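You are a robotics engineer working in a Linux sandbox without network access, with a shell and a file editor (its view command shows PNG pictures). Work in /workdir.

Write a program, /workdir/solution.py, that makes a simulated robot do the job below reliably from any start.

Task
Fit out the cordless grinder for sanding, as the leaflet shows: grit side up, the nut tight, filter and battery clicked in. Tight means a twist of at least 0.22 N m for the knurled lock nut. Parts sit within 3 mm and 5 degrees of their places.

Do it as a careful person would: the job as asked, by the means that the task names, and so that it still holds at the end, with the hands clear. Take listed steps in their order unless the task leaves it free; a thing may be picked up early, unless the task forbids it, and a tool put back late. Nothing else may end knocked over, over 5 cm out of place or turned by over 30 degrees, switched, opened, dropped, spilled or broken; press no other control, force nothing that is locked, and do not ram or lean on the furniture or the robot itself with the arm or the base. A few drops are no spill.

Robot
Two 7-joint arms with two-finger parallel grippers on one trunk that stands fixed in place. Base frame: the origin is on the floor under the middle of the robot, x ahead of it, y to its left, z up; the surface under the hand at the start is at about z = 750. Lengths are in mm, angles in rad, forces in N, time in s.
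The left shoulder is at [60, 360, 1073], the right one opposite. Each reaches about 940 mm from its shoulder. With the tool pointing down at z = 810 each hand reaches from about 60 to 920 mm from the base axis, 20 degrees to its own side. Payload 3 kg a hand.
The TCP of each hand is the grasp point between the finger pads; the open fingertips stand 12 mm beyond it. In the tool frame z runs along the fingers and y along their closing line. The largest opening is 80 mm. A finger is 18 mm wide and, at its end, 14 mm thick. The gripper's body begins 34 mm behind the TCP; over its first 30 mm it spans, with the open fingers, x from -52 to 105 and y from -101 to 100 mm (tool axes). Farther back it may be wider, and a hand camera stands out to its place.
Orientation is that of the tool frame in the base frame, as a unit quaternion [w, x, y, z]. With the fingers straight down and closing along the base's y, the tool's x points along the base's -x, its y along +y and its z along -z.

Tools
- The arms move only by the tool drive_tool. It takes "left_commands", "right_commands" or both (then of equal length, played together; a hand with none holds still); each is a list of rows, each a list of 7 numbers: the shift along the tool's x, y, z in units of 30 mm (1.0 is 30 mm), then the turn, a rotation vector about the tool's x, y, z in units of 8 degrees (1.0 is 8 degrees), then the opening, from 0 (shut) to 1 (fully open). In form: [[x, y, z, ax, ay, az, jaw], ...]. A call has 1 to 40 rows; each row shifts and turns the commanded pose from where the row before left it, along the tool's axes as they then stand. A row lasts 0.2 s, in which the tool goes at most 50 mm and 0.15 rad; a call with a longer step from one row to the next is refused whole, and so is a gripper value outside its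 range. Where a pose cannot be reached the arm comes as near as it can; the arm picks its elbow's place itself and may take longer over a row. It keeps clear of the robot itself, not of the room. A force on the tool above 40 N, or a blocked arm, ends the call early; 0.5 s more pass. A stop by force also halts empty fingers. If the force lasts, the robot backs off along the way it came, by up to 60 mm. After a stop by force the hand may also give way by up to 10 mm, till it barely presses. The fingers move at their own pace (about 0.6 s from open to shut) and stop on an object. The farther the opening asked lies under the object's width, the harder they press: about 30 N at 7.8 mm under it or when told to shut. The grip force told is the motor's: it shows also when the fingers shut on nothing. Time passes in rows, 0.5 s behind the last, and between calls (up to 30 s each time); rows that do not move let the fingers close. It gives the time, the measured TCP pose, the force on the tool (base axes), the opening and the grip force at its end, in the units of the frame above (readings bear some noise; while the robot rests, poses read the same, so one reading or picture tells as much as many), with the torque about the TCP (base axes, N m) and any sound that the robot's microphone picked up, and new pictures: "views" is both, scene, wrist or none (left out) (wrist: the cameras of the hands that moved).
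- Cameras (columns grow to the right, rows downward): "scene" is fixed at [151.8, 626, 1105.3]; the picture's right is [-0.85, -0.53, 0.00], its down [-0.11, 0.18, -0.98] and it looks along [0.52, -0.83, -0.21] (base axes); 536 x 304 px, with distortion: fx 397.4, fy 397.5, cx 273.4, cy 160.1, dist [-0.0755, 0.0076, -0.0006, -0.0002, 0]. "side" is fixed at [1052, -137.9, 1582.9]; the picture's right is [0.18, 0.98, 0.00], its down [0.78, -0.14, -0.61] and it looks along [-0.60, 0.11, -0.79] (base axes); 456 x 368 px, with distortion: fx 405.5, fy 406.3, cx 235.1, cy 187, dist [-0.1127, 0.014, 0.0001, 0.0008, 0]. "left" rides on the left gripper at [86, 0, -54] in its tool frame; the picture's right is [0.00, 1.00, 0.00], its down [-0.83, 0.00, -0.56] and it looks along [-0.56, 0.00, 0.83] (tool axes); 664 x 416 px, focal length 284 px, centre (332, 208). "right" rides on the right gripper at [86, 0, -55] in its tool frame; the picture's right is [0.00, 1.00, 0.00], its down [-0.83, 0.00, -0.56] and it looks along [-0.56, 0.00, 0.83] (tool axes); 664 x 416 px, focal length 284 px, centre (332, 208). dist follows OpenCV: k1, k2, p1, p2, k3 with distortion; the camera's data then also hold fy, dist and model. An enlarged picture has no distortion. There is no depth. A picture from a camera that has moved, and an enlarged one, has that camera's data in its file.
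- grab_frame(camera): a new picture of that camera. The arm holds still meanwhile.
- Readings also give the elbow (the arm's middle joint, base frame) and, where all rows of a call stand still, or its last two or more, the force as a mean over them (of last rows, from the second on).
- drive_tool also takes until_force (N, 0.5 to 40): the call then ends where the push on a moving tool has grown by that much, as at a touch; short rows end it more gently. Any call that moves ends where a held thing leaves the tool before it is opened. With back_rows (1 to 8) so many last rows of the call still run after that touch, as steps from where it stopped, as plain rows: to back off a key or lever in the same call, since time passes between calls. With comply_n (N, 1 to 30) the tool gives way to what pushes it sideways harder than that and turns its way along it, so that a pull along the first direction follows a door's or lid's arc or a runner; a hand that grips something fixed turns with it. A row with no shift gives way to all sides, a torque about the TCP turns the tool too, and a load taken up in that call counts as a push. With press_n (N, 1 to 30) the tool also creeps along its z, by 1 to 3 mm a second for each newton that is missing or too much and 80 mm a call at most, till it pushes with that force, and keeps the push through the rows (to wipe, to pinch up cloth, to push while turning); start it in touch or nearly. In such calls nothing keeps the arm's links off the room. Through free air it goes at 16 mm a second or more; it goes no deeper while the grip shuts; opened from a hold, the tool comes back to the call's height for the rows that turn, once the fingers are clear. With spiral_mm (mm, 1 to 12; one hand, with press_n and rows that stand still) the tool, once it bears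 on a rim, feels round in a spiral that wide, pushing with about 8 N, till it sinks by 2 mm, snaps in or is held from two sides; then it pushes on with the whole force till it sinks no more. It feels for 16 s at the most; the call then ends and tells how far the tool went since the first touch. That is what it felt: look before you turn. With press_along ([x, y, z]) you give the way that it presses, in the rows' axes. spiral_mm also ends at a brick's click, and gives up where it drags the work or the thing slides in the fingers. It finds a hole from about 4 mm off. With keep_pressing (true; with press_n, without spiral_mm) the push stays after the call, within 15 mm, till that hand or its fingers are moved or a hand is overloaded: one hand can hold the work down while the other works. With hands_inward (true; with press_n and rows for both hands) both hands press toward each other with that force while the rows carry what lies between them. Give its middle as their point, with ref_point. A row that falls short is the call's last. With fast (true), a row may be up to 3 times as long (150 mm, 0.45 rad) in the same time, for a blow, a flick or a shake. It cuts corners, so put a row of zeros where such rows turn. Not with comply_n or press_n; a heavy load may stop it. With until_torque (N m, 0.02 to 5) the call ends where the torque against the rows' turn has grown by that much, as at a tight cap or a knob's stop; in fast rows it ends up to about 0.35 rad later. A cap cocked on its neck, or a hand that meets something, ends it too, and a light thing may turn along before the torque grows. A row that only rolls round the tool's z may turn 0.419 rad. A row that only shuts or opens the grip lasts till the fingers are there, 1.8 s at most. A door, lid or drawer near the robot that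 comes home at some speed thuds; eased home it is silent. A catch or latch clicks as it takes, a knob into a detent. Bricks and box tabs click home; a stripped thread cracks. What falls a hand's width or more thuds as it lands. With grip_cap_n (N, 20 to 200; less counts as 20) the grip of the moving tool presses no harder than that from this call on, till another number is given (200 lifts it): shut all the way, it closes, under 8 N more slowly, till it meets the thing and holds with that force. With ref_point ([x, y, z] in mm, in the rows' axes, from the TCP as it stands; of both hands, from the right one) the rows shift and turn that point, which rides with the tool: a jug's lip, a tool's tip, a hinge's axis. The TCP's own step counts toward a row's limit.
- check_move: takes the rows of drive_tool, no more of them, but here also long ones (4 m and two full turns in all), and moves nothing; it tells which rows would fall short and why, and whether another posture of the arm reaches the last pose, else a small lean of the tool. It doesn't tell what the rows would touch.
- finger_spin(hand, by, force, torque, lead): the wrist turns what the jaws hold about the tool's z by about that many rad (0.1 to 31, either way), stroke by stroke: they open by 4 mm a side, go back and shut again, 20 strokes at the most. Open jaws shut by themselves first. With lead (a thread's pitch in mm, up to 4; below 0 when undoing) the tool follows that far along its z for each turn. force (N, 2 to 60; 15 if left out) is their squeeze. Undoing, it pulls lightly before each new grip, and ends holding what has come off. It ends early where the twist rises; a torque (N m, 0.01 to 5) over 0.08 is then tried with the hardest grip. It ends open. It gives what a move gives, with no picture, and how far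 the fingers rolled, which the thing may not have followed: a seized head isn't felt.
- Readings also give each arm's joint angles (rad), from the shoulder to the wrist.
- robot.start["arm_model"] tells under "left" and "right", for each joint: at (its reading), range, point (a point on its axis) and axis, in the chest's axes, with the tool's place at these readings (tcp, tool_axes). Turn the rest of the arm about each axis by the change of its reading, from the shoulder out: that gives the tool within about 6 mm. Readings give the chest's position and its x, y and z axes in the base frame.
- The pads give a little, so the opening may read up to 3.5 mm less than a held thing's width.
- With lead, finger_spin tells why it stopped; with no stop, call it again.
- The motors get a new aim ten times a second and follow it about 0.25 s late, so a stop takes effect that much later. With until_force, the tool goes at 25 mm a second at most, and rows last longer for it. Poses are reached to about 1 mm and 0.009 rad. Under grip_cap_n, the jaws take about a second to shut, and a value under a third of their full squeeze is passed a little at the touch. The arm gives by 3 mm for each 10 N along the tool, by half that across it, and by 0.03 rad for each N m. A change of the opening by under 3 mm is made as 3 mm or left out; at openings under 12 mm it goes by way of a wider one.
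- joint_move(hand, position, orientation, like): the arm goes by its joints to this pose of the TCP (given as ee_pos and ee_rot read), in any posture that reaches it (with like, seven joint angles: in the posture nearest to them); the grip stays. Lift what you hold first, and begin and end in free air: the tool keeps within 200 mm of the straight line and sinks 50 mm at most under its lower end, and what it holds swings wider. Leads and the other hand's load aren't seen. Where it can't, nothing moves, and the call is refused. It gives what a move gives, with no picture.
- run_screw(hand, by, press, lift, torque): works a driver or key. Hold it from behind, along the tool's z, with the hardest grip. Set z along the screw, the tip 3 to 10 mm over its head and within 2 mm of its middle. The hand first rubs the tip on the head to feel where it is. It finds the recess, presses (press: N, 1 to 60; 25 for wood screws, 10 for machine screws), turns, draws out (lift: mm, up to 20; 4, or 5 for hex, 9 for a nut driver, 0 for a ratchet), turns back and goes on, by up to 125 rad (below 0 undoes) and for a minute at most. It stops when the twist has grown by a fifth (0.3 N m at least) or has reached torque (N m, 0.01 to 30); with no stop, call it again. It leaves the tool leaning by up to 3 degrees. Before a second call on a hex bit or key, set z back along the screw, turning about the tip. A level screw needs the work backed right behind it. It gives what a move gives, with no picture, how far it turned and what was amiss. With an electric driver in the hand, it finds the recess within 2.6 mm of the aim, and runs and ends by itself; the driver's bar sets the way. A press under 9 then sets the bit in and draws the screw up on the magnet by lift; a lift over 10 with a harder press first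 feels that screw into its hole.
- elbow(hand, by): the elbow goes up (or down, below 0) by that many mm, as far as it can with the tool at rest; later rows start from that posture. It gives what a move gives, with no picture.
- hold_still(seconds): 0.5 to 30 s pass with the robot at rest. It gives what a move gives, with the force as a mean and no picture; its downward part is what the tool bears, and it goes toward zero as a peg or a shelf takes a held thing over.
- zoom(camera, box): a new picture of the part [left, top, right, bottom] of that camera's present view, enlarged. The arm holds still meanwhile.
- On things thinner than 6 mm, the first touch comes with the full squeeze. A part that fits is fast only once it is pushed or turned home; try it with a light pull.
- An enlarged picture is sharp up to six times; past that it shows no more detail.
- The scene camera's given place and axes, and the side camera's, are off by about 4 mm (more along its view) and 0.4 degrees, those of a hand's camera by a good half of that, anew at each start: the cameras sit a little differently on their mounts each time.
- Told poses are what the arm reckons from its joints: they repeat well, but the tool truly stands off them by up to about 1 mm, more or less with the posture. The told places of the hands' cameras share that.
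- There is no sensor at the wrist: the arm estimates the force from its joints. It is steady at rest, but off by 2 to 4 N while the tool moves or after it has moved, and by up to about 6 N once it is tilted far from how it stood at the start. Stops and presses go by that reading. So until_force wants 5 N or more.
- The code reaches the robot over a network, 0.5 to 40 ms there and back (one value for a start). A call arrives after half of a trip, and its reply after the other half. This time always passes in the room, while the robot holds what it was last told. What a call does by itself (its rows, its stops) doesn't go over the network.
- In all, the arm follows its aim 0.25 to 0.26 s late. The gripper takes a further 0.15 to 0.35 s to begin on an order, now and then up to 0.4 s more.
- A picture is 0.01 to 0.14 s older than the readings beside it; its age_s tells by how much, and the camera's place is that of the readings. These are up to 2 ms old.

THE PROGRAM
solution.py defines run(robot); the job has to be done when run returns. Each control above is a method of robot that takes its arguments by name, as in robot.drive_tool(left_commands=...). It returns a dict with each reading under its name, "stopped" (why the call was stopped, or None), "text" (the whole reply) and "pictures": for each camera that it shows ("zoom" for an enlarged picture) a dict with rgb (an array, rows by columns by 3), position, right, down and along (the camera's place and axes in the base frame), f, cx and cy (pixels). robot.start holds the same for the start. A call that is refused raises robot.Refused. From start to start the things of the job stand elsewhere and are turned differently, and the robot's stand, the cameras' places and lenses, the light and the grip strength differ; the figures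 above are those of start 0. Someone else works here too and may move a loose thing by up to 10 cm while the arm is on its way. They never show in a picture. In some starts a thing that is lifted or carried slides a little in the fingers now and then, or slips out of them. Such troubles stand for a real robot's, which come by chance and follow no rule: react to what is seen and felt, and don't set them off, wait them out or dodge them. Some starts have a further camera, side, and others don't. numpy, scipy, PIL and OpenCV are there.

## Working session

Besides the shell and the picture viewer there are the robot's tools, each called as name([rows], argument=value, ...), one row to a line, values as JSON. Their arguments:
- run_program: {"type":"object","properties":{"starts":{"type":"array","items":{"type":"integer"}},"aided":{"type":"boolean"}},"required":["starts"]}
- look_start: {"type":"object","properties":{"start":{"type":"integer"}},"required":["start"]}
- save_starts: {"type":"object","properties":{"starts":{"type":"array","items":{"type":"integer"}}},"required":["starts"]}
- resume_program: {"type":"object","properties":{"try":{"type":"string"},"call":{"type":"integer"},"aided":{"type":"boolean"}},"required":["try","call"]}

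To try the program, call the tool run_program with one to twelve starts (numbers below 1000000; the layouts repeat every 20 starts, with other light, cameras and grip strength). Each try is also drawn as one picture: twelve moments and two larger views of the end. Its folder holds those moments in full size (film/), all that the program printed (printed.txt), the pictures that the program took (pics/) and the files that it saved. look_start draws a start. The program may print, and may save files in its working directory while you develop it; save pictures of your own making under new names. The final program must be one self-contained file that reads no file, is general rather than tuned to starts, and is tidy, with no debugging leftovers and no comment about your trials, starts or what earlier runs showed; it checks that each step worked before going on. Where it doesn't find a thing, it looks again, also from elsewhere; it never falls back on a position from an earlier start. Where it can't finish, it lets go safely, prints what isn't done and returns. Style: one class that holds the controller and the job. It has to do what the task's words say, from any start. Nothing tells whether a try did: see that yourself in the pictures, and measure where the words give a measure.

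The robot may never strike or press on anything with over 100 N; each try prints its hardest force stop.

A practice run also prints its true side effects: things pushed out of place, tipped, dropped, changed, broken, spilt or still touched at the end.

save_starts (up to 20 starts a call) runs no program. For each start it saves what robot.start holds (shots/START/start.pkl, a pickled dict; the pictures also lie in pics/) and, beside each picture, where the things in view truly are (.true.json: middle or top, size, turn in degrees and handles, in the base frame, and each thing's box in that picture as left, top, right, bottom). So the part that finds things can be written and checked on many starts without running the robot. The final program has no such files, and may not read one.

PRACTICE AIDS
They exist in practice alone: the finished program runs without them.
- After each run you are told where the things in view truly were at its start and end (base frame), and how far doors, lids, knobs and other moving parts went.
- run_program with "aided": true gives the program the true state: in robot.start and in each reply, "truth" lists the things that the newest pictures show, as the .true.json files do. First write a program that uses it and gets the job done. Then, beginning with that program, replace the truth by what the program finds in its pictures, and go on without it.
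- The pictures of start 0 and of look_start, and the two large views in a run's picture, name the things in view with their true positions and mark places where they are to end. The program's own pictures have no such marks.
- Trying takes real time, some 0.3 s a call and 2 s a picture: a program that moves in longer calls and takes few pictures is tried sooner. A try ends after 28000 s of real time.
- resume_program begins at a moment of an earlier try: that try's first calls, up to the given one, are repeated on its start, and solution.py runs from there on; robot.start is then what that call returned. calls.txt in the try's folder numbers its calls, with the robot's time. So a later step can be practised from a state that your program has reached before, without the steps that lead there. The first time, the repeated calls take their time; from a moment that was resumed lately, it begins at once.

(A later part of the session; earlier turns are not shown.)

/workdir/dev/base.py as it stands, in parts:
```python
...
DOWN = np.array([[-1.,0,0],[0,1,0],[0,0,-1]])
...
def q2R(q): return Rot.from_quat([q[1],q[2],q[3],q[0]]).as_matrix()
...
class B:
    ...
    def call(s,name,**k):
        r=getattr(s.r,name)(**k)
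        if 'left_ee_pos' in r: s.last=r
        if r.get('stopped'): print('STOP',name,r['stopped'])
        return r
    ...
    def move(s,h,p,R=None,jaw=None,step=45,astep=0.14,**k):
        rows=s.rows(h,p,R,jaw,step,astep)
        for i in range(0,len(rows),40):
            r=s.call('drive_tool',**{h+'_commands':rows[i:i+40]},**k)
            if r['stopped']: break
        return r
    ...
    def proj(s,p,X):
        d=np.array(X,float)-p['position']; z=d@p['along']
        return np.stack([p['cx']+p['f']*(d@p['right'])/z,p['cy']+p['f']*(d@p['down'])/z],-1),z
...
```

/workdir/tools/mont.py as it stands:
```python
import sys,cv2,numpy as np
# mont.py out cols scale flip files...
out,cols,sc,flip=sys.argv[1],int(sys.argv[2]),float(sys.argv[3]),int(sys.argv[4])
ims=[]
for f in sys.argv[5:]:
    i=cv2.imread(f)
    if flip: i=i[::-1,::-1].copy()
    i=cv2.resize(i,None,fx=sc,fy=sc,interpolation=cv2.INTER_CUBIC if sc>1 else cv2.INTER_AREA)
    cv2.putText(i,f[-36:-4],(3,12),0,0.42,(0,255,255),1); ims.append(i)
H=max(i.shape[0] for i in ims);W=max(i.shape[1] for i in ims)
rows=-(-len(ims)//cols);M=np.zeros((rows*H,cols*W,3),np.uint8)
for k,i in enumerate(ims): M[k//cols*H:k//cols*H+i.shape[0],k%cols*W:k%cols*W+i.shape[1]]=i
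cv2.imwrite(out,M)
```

run_program(starts=[0], aided=true)

```text
start 0: the program ran to its end; ended at 12 s after 13 calls; force stops 0; side effects: none; picture: runs/005_start0/film.png
truly, at the start (base frame, mm): disc guard middle [710.0, 147.0, 785.0], turned -90.0 degrees; brass inner flange middle [466.0, -22.0, 764.0], turned 73.0 degrees; rubber backing pad middle [715.0, 0.0, 803.0], turned -90.0 degrees; red fibre disc middle [715.0, -135.0, 805.0], turned -90.0 degrees; knurled lock nut middle [642.0, -319.0, 774.0], turned 103.0 degrees; orange dust filter middle [710.0, -285.0, 793.0], turned -90.0 degrees; battery pack middle [576.0, 182.0, 792.0], turned 100.0 degrees; used sanding disc middle [535.0, 405.0, 851.0], turned -90.0 degrees; grinder pad middle [535.0, 405.0, 844.0], turned to 0.0 degrees (shut 0.0, open 360.0); flat file middle [605.0, 325.0, 752.0], turned 3.0 degrees; angle grinder middle [656.0, 405.0, 786.0], turned 180.0 degrees; cordless grinder middle [604.0, -71.0, 833.0], turned -90.0 degrees; laminate chip middle [390.0, -365.0, 751.0], turned -30.0 degrees; cut-off glue bottle middle [575.0, 555.0, 885.0], turned -90.0 degrees; grinder kit board middle [720.0, -85.0, 785.0], turned -90.0 degrees; grinder leaflet middle [866.0, -85.0, 901.0], turned -90.0 degrees
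truly, at the end (base frame, mm): disc guard middle [710.0, 147.0, 785.0], turned -90.0 degrees; brass inner flange middle [466.0, -22.0, 764.0], turned 73.0 degrees; rubber backing pad middle [715.0, 0.0, 803.0], turned -90.0 degrees; red fibre disc middle [715.0, -135.0, 805.0], turned -90.0 degrees; knurled lock nut middle [642.0, -319.0, 774.0], turned 103.0 degrees; orange dust filter middle [710.0, -285.0, 793.0], turned -90.0 degrees; battery pack middle [576.0, 182.0, 792.0], turned 100.0 degrees; cordless grinder middle [604.0, -71.0, 833.0], turned -90.0 degrees; grinder kit board middle [720.0, -85.0, 785.0], turned -90.0 degrees; used sanding disc middle [535.0, 405.0, 851.0], turned -90.0 degrees; grinder pad middle [535.0, 405.0, 844.0], turned to 0.0 degrees (shut 0.0, open 360.0); flat file middle [605.0, 325.0, 752.0], turned 3.0 degrees; grinder leaflet middle [866.0, -85.0, 901.0], turned -90.0 degrees; laminate chip middle [390.0, -365.0, 751.0], turned -30.0 degrees; spindle lock button middle [531.0, 405.0, 756.0], slid to -0.0 (shut 0.0, open 4.0); angle grinder middle [656.0, 405.0, 786.0], turned 180.0 degrees
truly, parts that move: grinder pad turns from 0 (shut) to 360 (open) degrees: 0 at the start, 0 to 0 on the way, 0 at the end; spindle lock button slides from 0 (shut) to 4 (open) mm: -0 at the start, -0 to -0 on the way, -0 at the end
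 t 6.1 left [520.4, 236.0, 1069.5] F [0.9, 0.3, 1.2] T [0.29, 0.0, -0.08] o 79.9 g 0.0  
 t 6.1 right [520.0, -120.1, 1000.4] F [1.3, 2.1, -0.6] T [-0.27, 0.33, 0.22] o 29.4 g 0.1
```

```bash
cd /workdir; cat > tools/grid.py <<'E'
import pickle,sys,cv2,numpy as np
sys.path.insert(0,'/workdir/dev')
from base import *
d='/workdir/runs/005_start0/'
for n,ax,st in [('a0',1,10),('a1',1,20),('b0',0,10),('b1',0,20),('a2',1,50),('b2',0,50)]:
    p=pickle.load(open(d+n+'.pkl','rb')); r=p['read']; P=np.array(r['right_ee_pos']); R=q2R(r['right_ee_rot'])
    im=p['rgb'][::-1,::-1,::-1].copy()
    for a in range(-8,9):
        for z in range(-9,3):
            uv,_=B.proj(None,p,P+R[:,ax]*a*st+R[:,2]*z*st); u,v=int(664-uv[0]),int(416-uv[1])
            cv2.circle(im,(u,v),1 if (a or z) else 3,(0,0,255),-1)
    cv2.imwrite('/tmp/%s_grid%d.png'%(n,st),im)
E
python3 tools/grid.py; python3 tools/mont.py /tmp/m.png 2 1 0 /tmp/{a0_grid10,b0_grid10,a1_grid20,b1_grid20,a2_grid50,b2_grid50}.png runs/005_start0/c{0,1}.png
```

```text
(no output)
```

View /tmp/m.png

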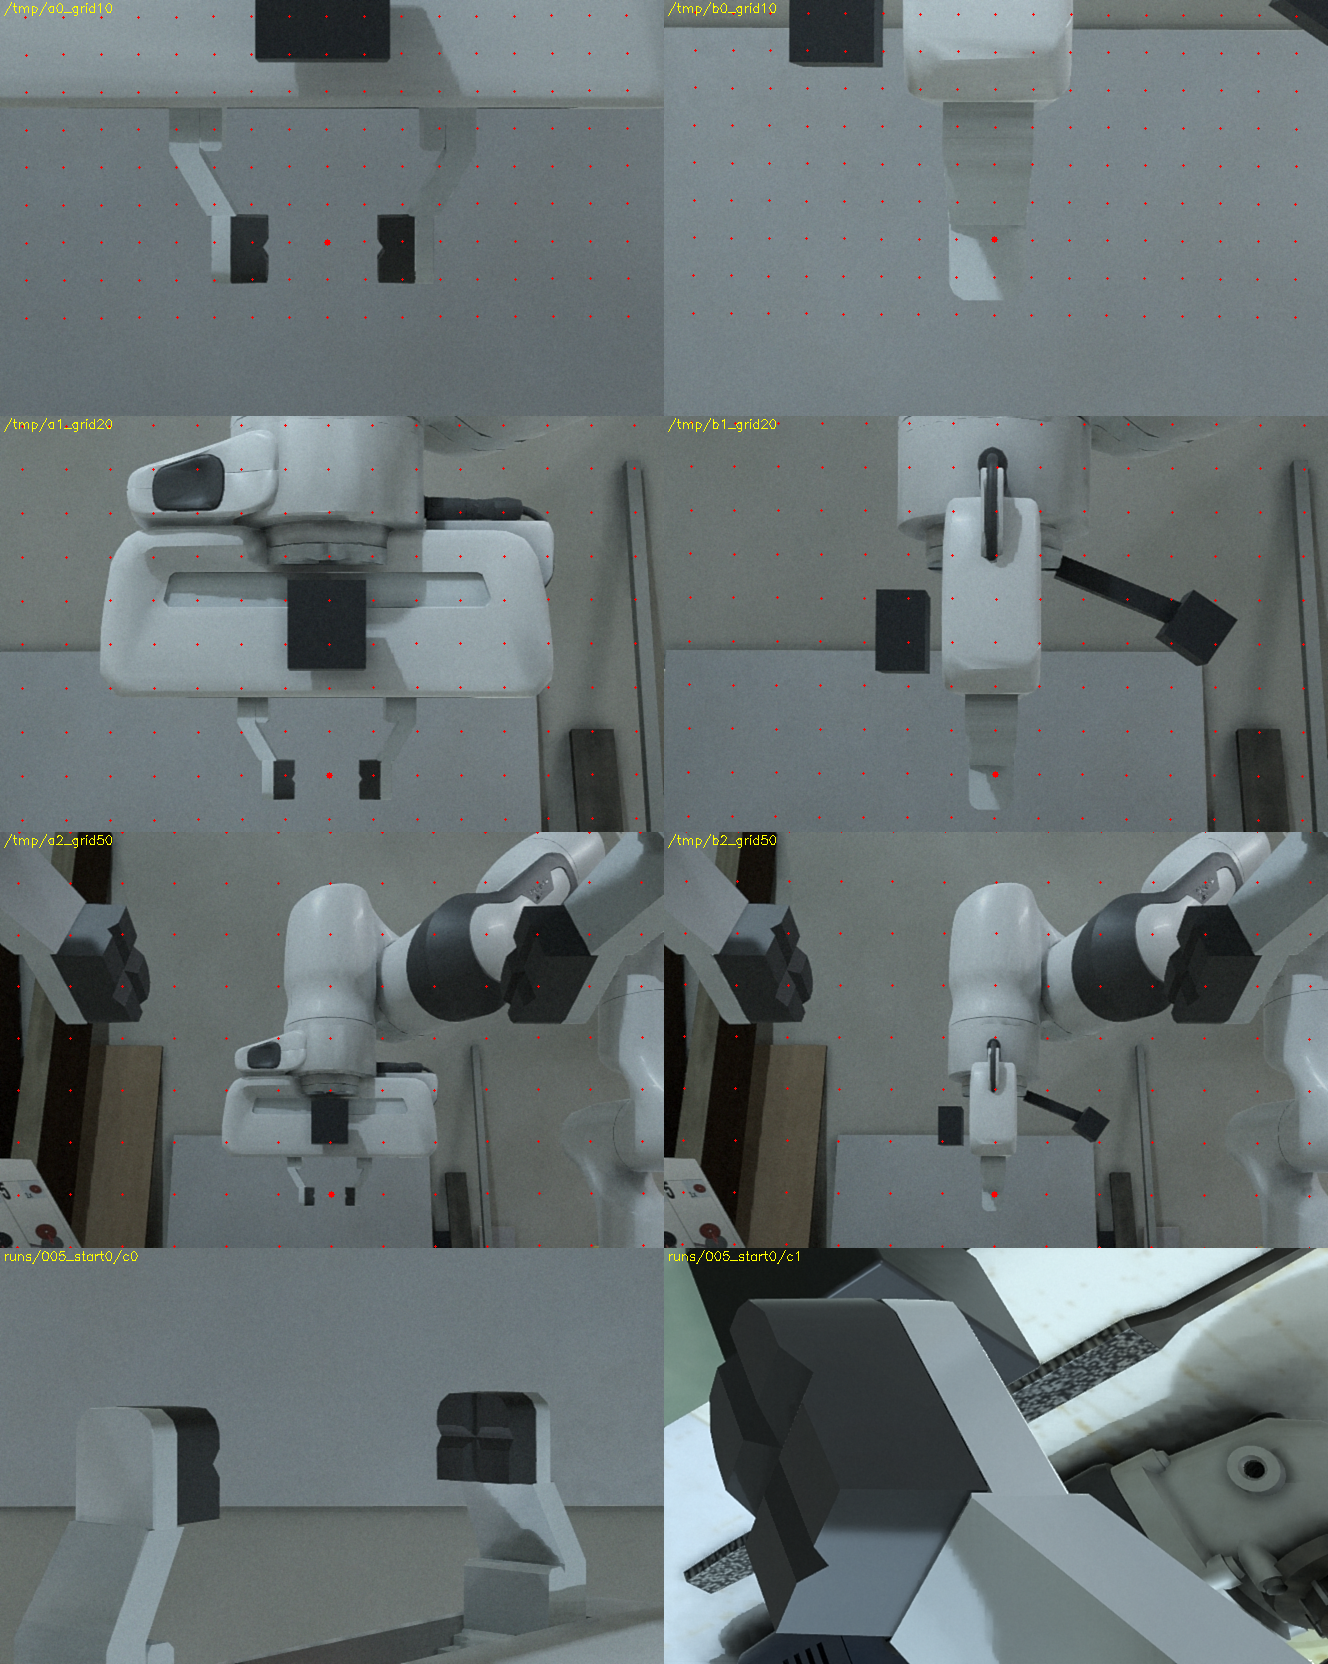

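```bash
cd /workdir; cat > tools/ortho.py <<'E'
import pickle,sys,cv2,numpy as np
sys.path.insert(0,'/workdir/dev')
from base import *
def ortho(f,o,a,b,ra,rb,sc,step=10,gain=1.3):
    """rectify picture onto plane o + u*a + v*b ; u right, v up"""
    p=pickle.load(open(f,'rb')) if isinstance(f,str) else f
    u=np.arange(ra[0],ra[1],1/sc); v=np.arange(rb[1],rb[0],-1/sc)
    X=np.array(o,float)+u[None,:,None]*np.array(a)+v[:,None,None]*np.array(b)
    uv,_=B.proj(None,p,X); uv=(uv-.5).astype(np.float32)
    im=cv2.remap(p['rgb'][:,:,::-1].copy(),uv[...,0],uv[...,1],cv2.INTER_CUBIC)
    im=(255*(im/255.)**(1/gain)).astype(np.uint8)
    for x in range(int(np.ceil(ra[0]/step))*step,int(ra[1]),step):
        for y in range(int(np.ceil(rb[0]/step))*step,int(rb[1]),step):
            cv2.drawMarker(im,(int((x-ra[0])*sc),int((rb[1]-y)*sc)),(0,255,255),0,4)
        cv2.putText(im,str(x),(int((x-ra[0])*sc)-10,im.shape[0]-3),0,.4,(0,255,255))
    for y in range(int(np.ceil(rb[0]/step))*step,int(rb[1]),step): cv2.putText(im,str(y),(0,int((rb[1]-y)*sc)+4),0,.4,(0,255,255))
    return im
E
python3 - <<'E'
import sys; sys.path.insert(0,'/workdir/tools')
from ortho import *
d='/workdir/runs/004_start13/'
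cv2.imwrite('/tmp/o1.png',ortho(d+'sp1.pkl',[605,0,0],[0,1,0],[0,0,1],(-130,-20),(815,895),7))
cv2.imwrite('/tmp/o2.png',ortho(d+'sp3.pkl',[0,-80,0],[1,0,0],[0,0,1],(550,660),(815,895),7))
cv2.imwrite('/tmp/o3.png',ortho(d+'sp2.pkl',[0,0,850],[0,1,0],[1,0,0],(-130,-20),(565,645),7))
cv2.imwrite('/tmp/o4.png',ortho(d+'rear2.pkl',[0,0,835],[0,1,0],[1,0,0],(60,170),(565,645),7,gain=1.8))
E
python3 tools/mont.py /tmp/m.png 2 1 0 /tmp/o{1,2,3,4}.png
```

```text
(no output)
```

View /tmp/m.png

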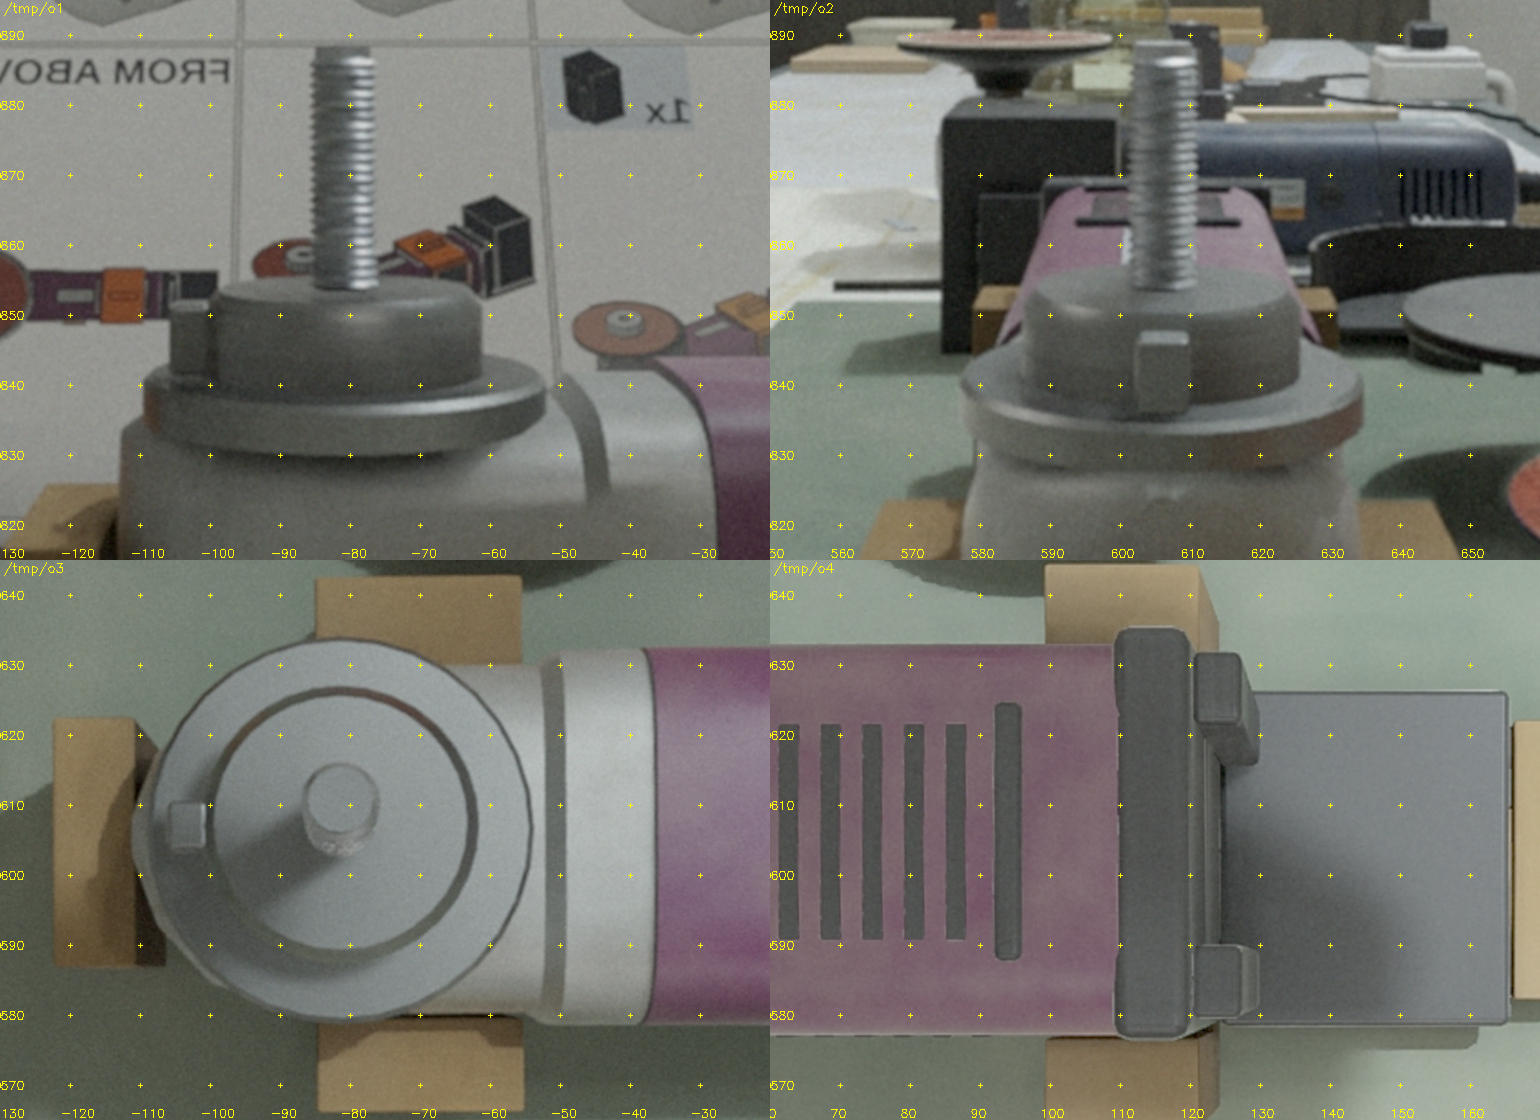

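```bash
cd /workdir; cat >> dev/base.py <<'E'
    def tr(s,r,name):
        T=r.get('truth') or []
        if isinstance(T,dict): T=T.get('things',[])
        for t in T:
            if t['name']==name: return t
    def shot(s,h,name,what,box=[172,216,492,416]):
        r=s.call('zoom',camera=h,box=box); cv2.imwrite(name+'.png',r['pictures']['zoom']['rgb'][:,:,::-1])
        t=s.tr(r,what); s.st(h,name); print('      ',t and (t['centre'],t['yaw'],t['tilt'],t['foot_top_z']))
K=np.array([0,0,1.])
def pinch(c,e,th,g,sgn,zc=3.4):
    t=np.radians(th); u=np.cos(t)*e-np.sin(t)*K; n=np.sin(t)*e+np.cos(t)*K
    return c-zc*u+g/2*n, np.stack([np.cross(sgn*n,u),sgn*n,u],1)
E
cat > dev/e4.py <<'E'
def run(robot):
    b=B(robot); h='right'
    b.move('left',[450,420,1120],DOWN)
    W='rubber backing pad'
    C=np.array([715,100,806.]); e=np.array([0,1.,0]); sgn=1
    rim=C-50*e; th=72; g=46
    p,R=pinch(rim-5*e,e,th,g,sgn)
    b.move(h,p+[0,0,150],R,jaw=g)
    b.move(h,p+[0,0,20],R)
    b.move(h,p,R,step=5,until_force=8); b.shot(h,'p0',W)
    b.move(h,*pinch(rim+1*e,e,th,g,sgn),step=2); b.shot(h,'p1',W)
    b.move(h,*pinch(rim+3*e,e,th,g,sgn),step=2); b.shot(h,'p2',W)
    b.move(h,*pinch(rim+4*e+5*K,e,th,g,sgn),step=2); b.shot(h,'p3',W)
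    b.move(h,*pinch(rim+6.5*e+10*K,e,th-5,g,sgn),step=2); b.shot(h,'p4',W)
    g=30
    b.move(h,*pinch(rim+8*e+12*K,e,th-7,g,sgn),step=2,jaw=g); b.shot(h,'p5',W)
    g=16
    b.move(h,*pinch(rim+8*e+12*K,e,th-7,g,sgn),step=2,jaw=g); b.shot(h,'p6',W)
    g=2
    b.move(h,*pinch(rim+14*e+20*K,e,th-14,g,sgn),step=2,jaw=0); b.shot(h,'p7',W)
    b.move(h,*pinch(rim+20*e+60*K,e,th-35,g,sgn),step=4,jaw=0); b.shot(h,'p8',W)
E
cat dev/base.py dev/e4.py > solution.py
```

```text
(no output)
```

run_program(starts=[13], aided=true)

```text
start 13: the program ran to its end; ended at 18 s after 21 calls; force stops 0; side effects: sg pad is still touched; grinder kit is still touched; picture: runs/006_start13/film.png
truly, at the start (base frame, mm): disc guard middle [710.0, 247.0, 785.0], turned -90.0 degrees; brass inner flange middle [438.0, -175.0, 754.0], turned 7.0 degrees; rubber backing pad middle [715.0, 100.0, 803.0], turned -90.0 degrees; red fibre disc middle [715.0, -35.0, 805.0], turned -90.0 degrees; knurled lock nut middle [620.0, -162.0, 774.0], turned -69.0 degrees; orange dust filter middle [710.0, -185.0, 792.0], turned -90.0 degrees; battery pack middle [565.0, 247.0, 806.0], turned -90.0 degrees; used sanding disc middle [535.0, 505.0, 851.0], turned -90.0 degrees; grinder pad middle [535.0, 505.0, 844.0], turned to 0.0 degrees (shut 0.0, open 360.0); cordless grinder middle [604.0, 29.0, 833.0], turned -90.0 degrees; angle grinder middle [656.0, 505.0, 786.0], turned 180.0 degrees; flat file middle [605.0, 425.0, 752.0], turned 3.0 degrees; grinder switch middle [633.0, 539.0, 780.0], slid to 0.0 (shut 0.0, open 11.0); cut-off glue bottle middle [575.0, 655.0, 885.0], turned -90.0 degrees; laminate chip middle [720.0, -300.0, 751.0], turned 50.0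 degrees; grinder kit board middle [720.0, 15.0, 785.0], turned -90.0 degrees
truly, at the end (base frame, mm): disc guard middle [710.0, 249.0, 785.0], turned -90.0 degrees; brass inner flange middle [438.0, -175.0, 754.0], turned 7.0 degrees; rubber backing pad middle [716.0, 110.0, 836.0], turned -89.0 degrees; red fibre disc middle [715.0, -33.0, 805.0], turned -90.0 degrees; knurled lock nut middle [620.0, -160.0, 774.0], turned -69.0 degrees; orange dust filter middle [710.0, -183.0, 793.0], turned -90.0 degrees; battery pack middle [565.0, 249.0, 806.0], turned -90.0 degrees; grinder kit board middle [720.0, 17.0, 785.0], turned -90.0 degrees; cordless grinder middle [604.0, 32.0, 833.0], turned -90.0 degrees; grinder leaflet middle [866.0, 17.0, 901.0], turned -90.0 degrees; used sanding disc middle [535.0, 505.0, 851.0], turned -90.0 degrees; grinder pad middle [535.0, 505.0, 844.0], turned to 0.0 degrees (shut 0.0, open 360.0); cut-off glue bottle middle [575.0, 655.0, 885.0], turned -90.0 degrees; flat file middle [605.0, 425.0, 752.0], turned 3.0 degrees; angle grinder middle [656.0, 505.0, 786.0], turned 180.0 degrees; grinder switch middle [633.0, 539.0, 780.0], slid to 0.0 (shut 0.0, open 11.0)
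truly, parts that move: grinder pad turns from 0 (shut) to 360 (open) degrees: 0 at the start, 0 to 0 on the way, 0 at the end; grinder switch slides from 0 (shut) to 11 (open) mm: 0 at the start, 0 to 0 on the way, 0 at the end
p0 t 6.3 right [715.3, 65.2, 815.8] F [1.3, -2.7, -1.8] T [0.33, 0.15, 0.09] o 46.0 g 0.0  
       ([715.0, 100.0, 803.0], -90.0, 0, [796.0, 810.0])
p1 t 7.7 right [714.5, 71.8, 816.3] F [0.5, -1.8, -3.1] T [0.32, 0.23, -0.01] o 46.0 g 0.1  
       ([715.0, 101.0, 803.0], -90.0, 0, [796.0, 810.0])
p2 t 8.6 right [715.4, 72.7, 816.5] F [0.1, -5.3, -1.3] T [0.24, 0.15, -0.02] o 46.5 g 1.2  
       ([715.0, 102.0, 803.0], -89.0, 0, [796.0, 810.0])
p3 t 9.8 right [715.5, 73.5, 820.9] F [1.8, -5.0, -3.5] T [0.01, 0.25, 0.12] o 46.9 g 1.8  
       ([715.0, 102.0, 804.0], -89.0, 4, [793.0, 814.0])
p4 t 11.1 right [716.4, 74.7, 829.2] F [0.8, -9.9, 0.7] T [-0.08, 0.25, 0.06] o 47.7 g 3.3  
       ([715.0, 103.0, 805.0], -88.0, 10, [789.0, 821.0])
p5 t 12.3 right [713.5, 72.2, 827.6] F [1.3, -6.8, -0.3] T [0.08, 0.17, 0.07] o 30.2 g 2.0  
       ([715.0, 105.0, 806.0], -90.0, 16, [785.0, 827.0])
p6 t 14.0 right [714.3, 69.2, 827.7] F [2.2, 2.9, 3.6] T [0.52, 0.5, 0.2] o 19.9 g 11.0  
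       ([715.0, 106.0, 806.0], -89.0, 18, [784.0, 828.0])
p7 t 15.9 right [715.0, 63.6, 830.3] F [2.3, 4.9, 4.1] T [0.0, 0.51, 0.08] o 14.8 g 16.4  
       ([716.0, 103.0, 807.0], -89.0, 20, [784.0, 831.0])
p8 t 18.4 right [715.3, 64.1, 864.2] F [1.5, -3.9, -2.2] T [0.0, 0.39, 0.25] o 5.9 g 23.0  
       ([716.0, 110.0, 836.0], -89.0, 24, [809.0, 864.0])
```

```bash
cd /workdir; python3 tools/mont.py /tmp/m.png 3 0.7 0 runs/006_start13/p?.png
```

```text
(no output)
```

View /tmp/m.png

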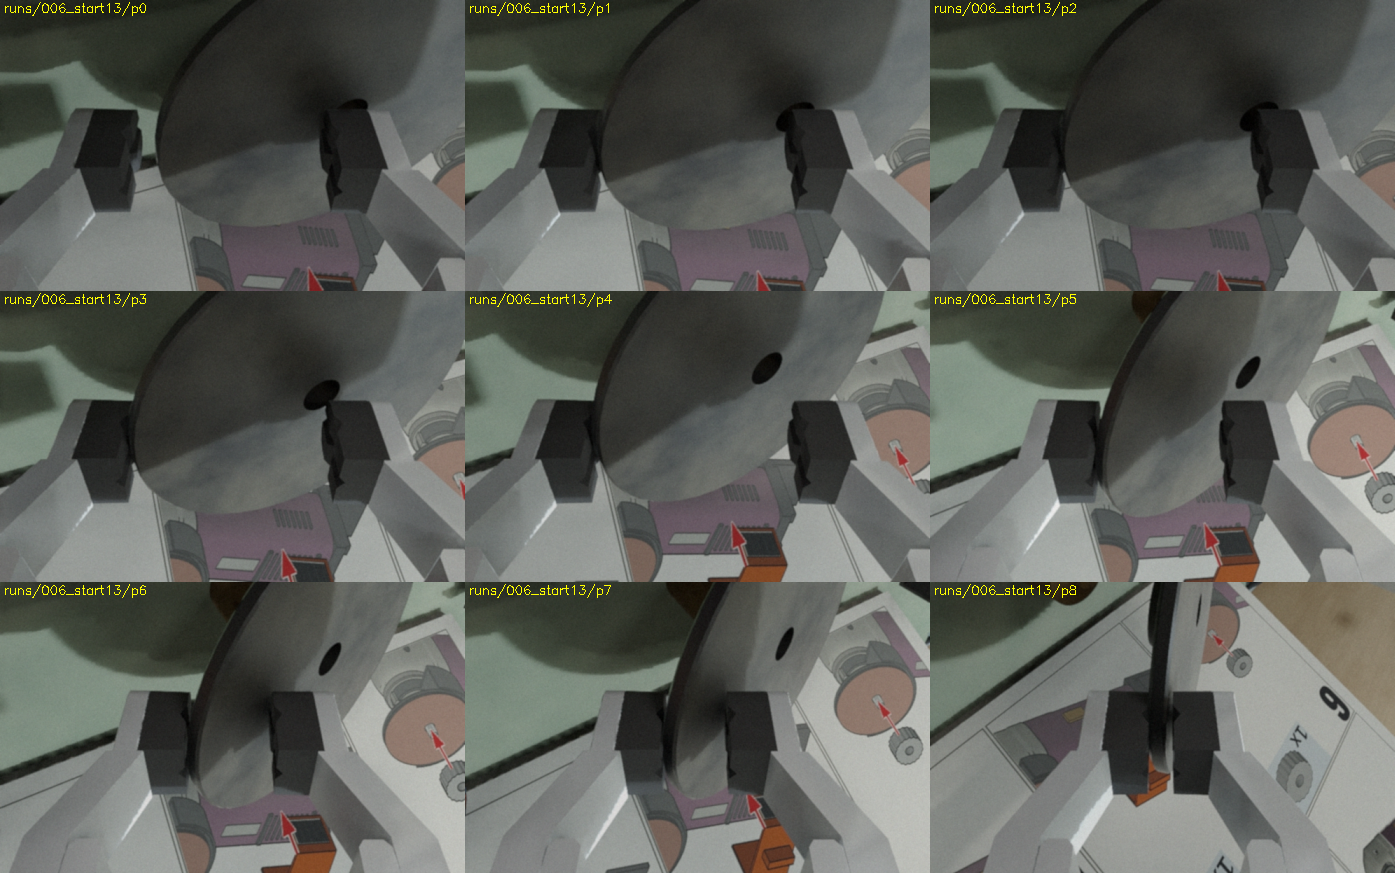

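```bash
cd /workdir; python3 tools/mont.py /tmp/m.png 4 0.68 1 $(for s in 1 2 3 4 5 6 8 10 11 12 15 17; do echo shots/$s/pics/000_left.png; done) $(for s in 21 23 24 26 27 29 30 32 34 36 37 38; do echo shots/$s/pics/000_right.png; done); python3 - <<'E'
import pickle
for s in range(0,40,3):
    st=pickle.load(open(f'/workdir/shots/{s}/start.pkl','rb'))
    print(s,[(c,p['rgb'].shape[:2],p['f'],p['position'].round().tolist() if c[0]=='s' else '') for c,p in st['pictures'].items()])
E
```

```text
0 [('scene', (304, 536), 397.4, [152.0, 626.0, 1105.0]), ('right', (416, 664), 284.1, ''), ('left', (416, 664), 284.1, ''), ('side', (368, 456), 405.5, [1052.0, -138.0, 1583.0])]
3 [('scene', (304, 536), 397.4, [436.0, -615.0, 1151.0]), ('right', (416, 664), 284.1, ''), ('left', (416, 664), 284.1, ''), ('side', (368, 456), 324.7, [866.0, -309.0, 1579.0])]
6 [('scene', (304, 536), 396.7, [375.0, -793.0, 1152.0]), ('right', (416, 664), 284.1, ''), ('left', (416, 664), 284.1, ''), ('side', (368, 456), 404.3, [986.0, 238.0, 1647.0])]
9 [('scene', (304, 536), 384.4, [415.0, -703.0, 1198.0]), ('right', (416, 664), 284.1, ''), ('left', (416, 664), 284.1, ''), ('side', (368, 456), 459.5, [-99.0, -720.0, 1538.0])]
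12 [('scene', (304, 536), 393.8, [221.0, -730.0, 1252.0]), ('right', (416, 664), 284.1, ''), ('left', (416, 664), 284.1, ''), ('side', (368, 456), 459.5, [-288.0, -1138.0, 1717.0])]
15 [('scene', (304, 536), 397.4, [147.0, 694.0, 1120.0]), ('right', (416, 664), 284.1, ''), ('left', (416, 664), 284.1, ''), ('side', (368, 456), 440.1, [255.0, -568.0, 1387.0])]
18 [('scene', (304, 536), 397.4, [240.0, 825.0, 1172.0]), ('right', (416, 664), 284.1, ''), ('left', (416, 664), 284.1, ''), ('side', (368, 456), 459.5, [401.0, -505.0, 1372.0])]
21 [('scene', (304, 536), 363.0, [266.0, 730.0, 1282.0]), ('right', (416, 664), 284.1, ''), ('left', (416, 664), 284.1, ''), ('side', (368, 456), 459.5, [91.0, -946.0, 1524.0])]
24 [('scene', (304, 536), 397.4, [30.0, -585.0, 1250.0]), ('right', (416, 664), 284.1, ''), ('left', (416, 664), 284.1, ''), ('side', (368, 456), 407.0, [240.0, 624.0, 1387.0])]
27 [('scene', (304, 536), 350.5, [1.0, -639.0, 1161.0]), ('right', (416, 664), 284.1, ''), ('left', (416, 664), 284.1, ''), ('side', (368, 456), 417.4, [308.0, 508.0, 1502.0])]
30 [('scene', (304, 536), 397.4, [234.0, -694.0, 1117.0]), ('right', (416, 664), 284.1, ''), ('left', (416, 664), 284.1, ''), ('side', (368, 456), 417.4, [1241.0, 232.0, 1436.0])]
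33 [('scene', (304, 536), 385.4, [346.0, -721.0, 1090.0]), ('right', (416, 664), 284.1, ''), ('left', (416, 664), 284.1, ''), ('side', (368, 456), 336.0, [891.0, -348.0, 1560.0])]
36 [('scene', (304, 536), 395.4, [348.0, -756.0, 1093.0]), ('right', (416, 664), 284.1, ''), ('left', (416, 664), 284.1, ''), ('side', (368, 456), 354.0, [878.0, -538.0, 1499.0])]
39 [('scene', (304, 536), 397.4, [210.0, 740.0, 1167.0]), ('right', (416, 664), 284.1, ''), ('left', (416, 664), 284.1, ''), ('side', (368, 456), 391.7, [209.0, -548.0, 1381.0])]
```

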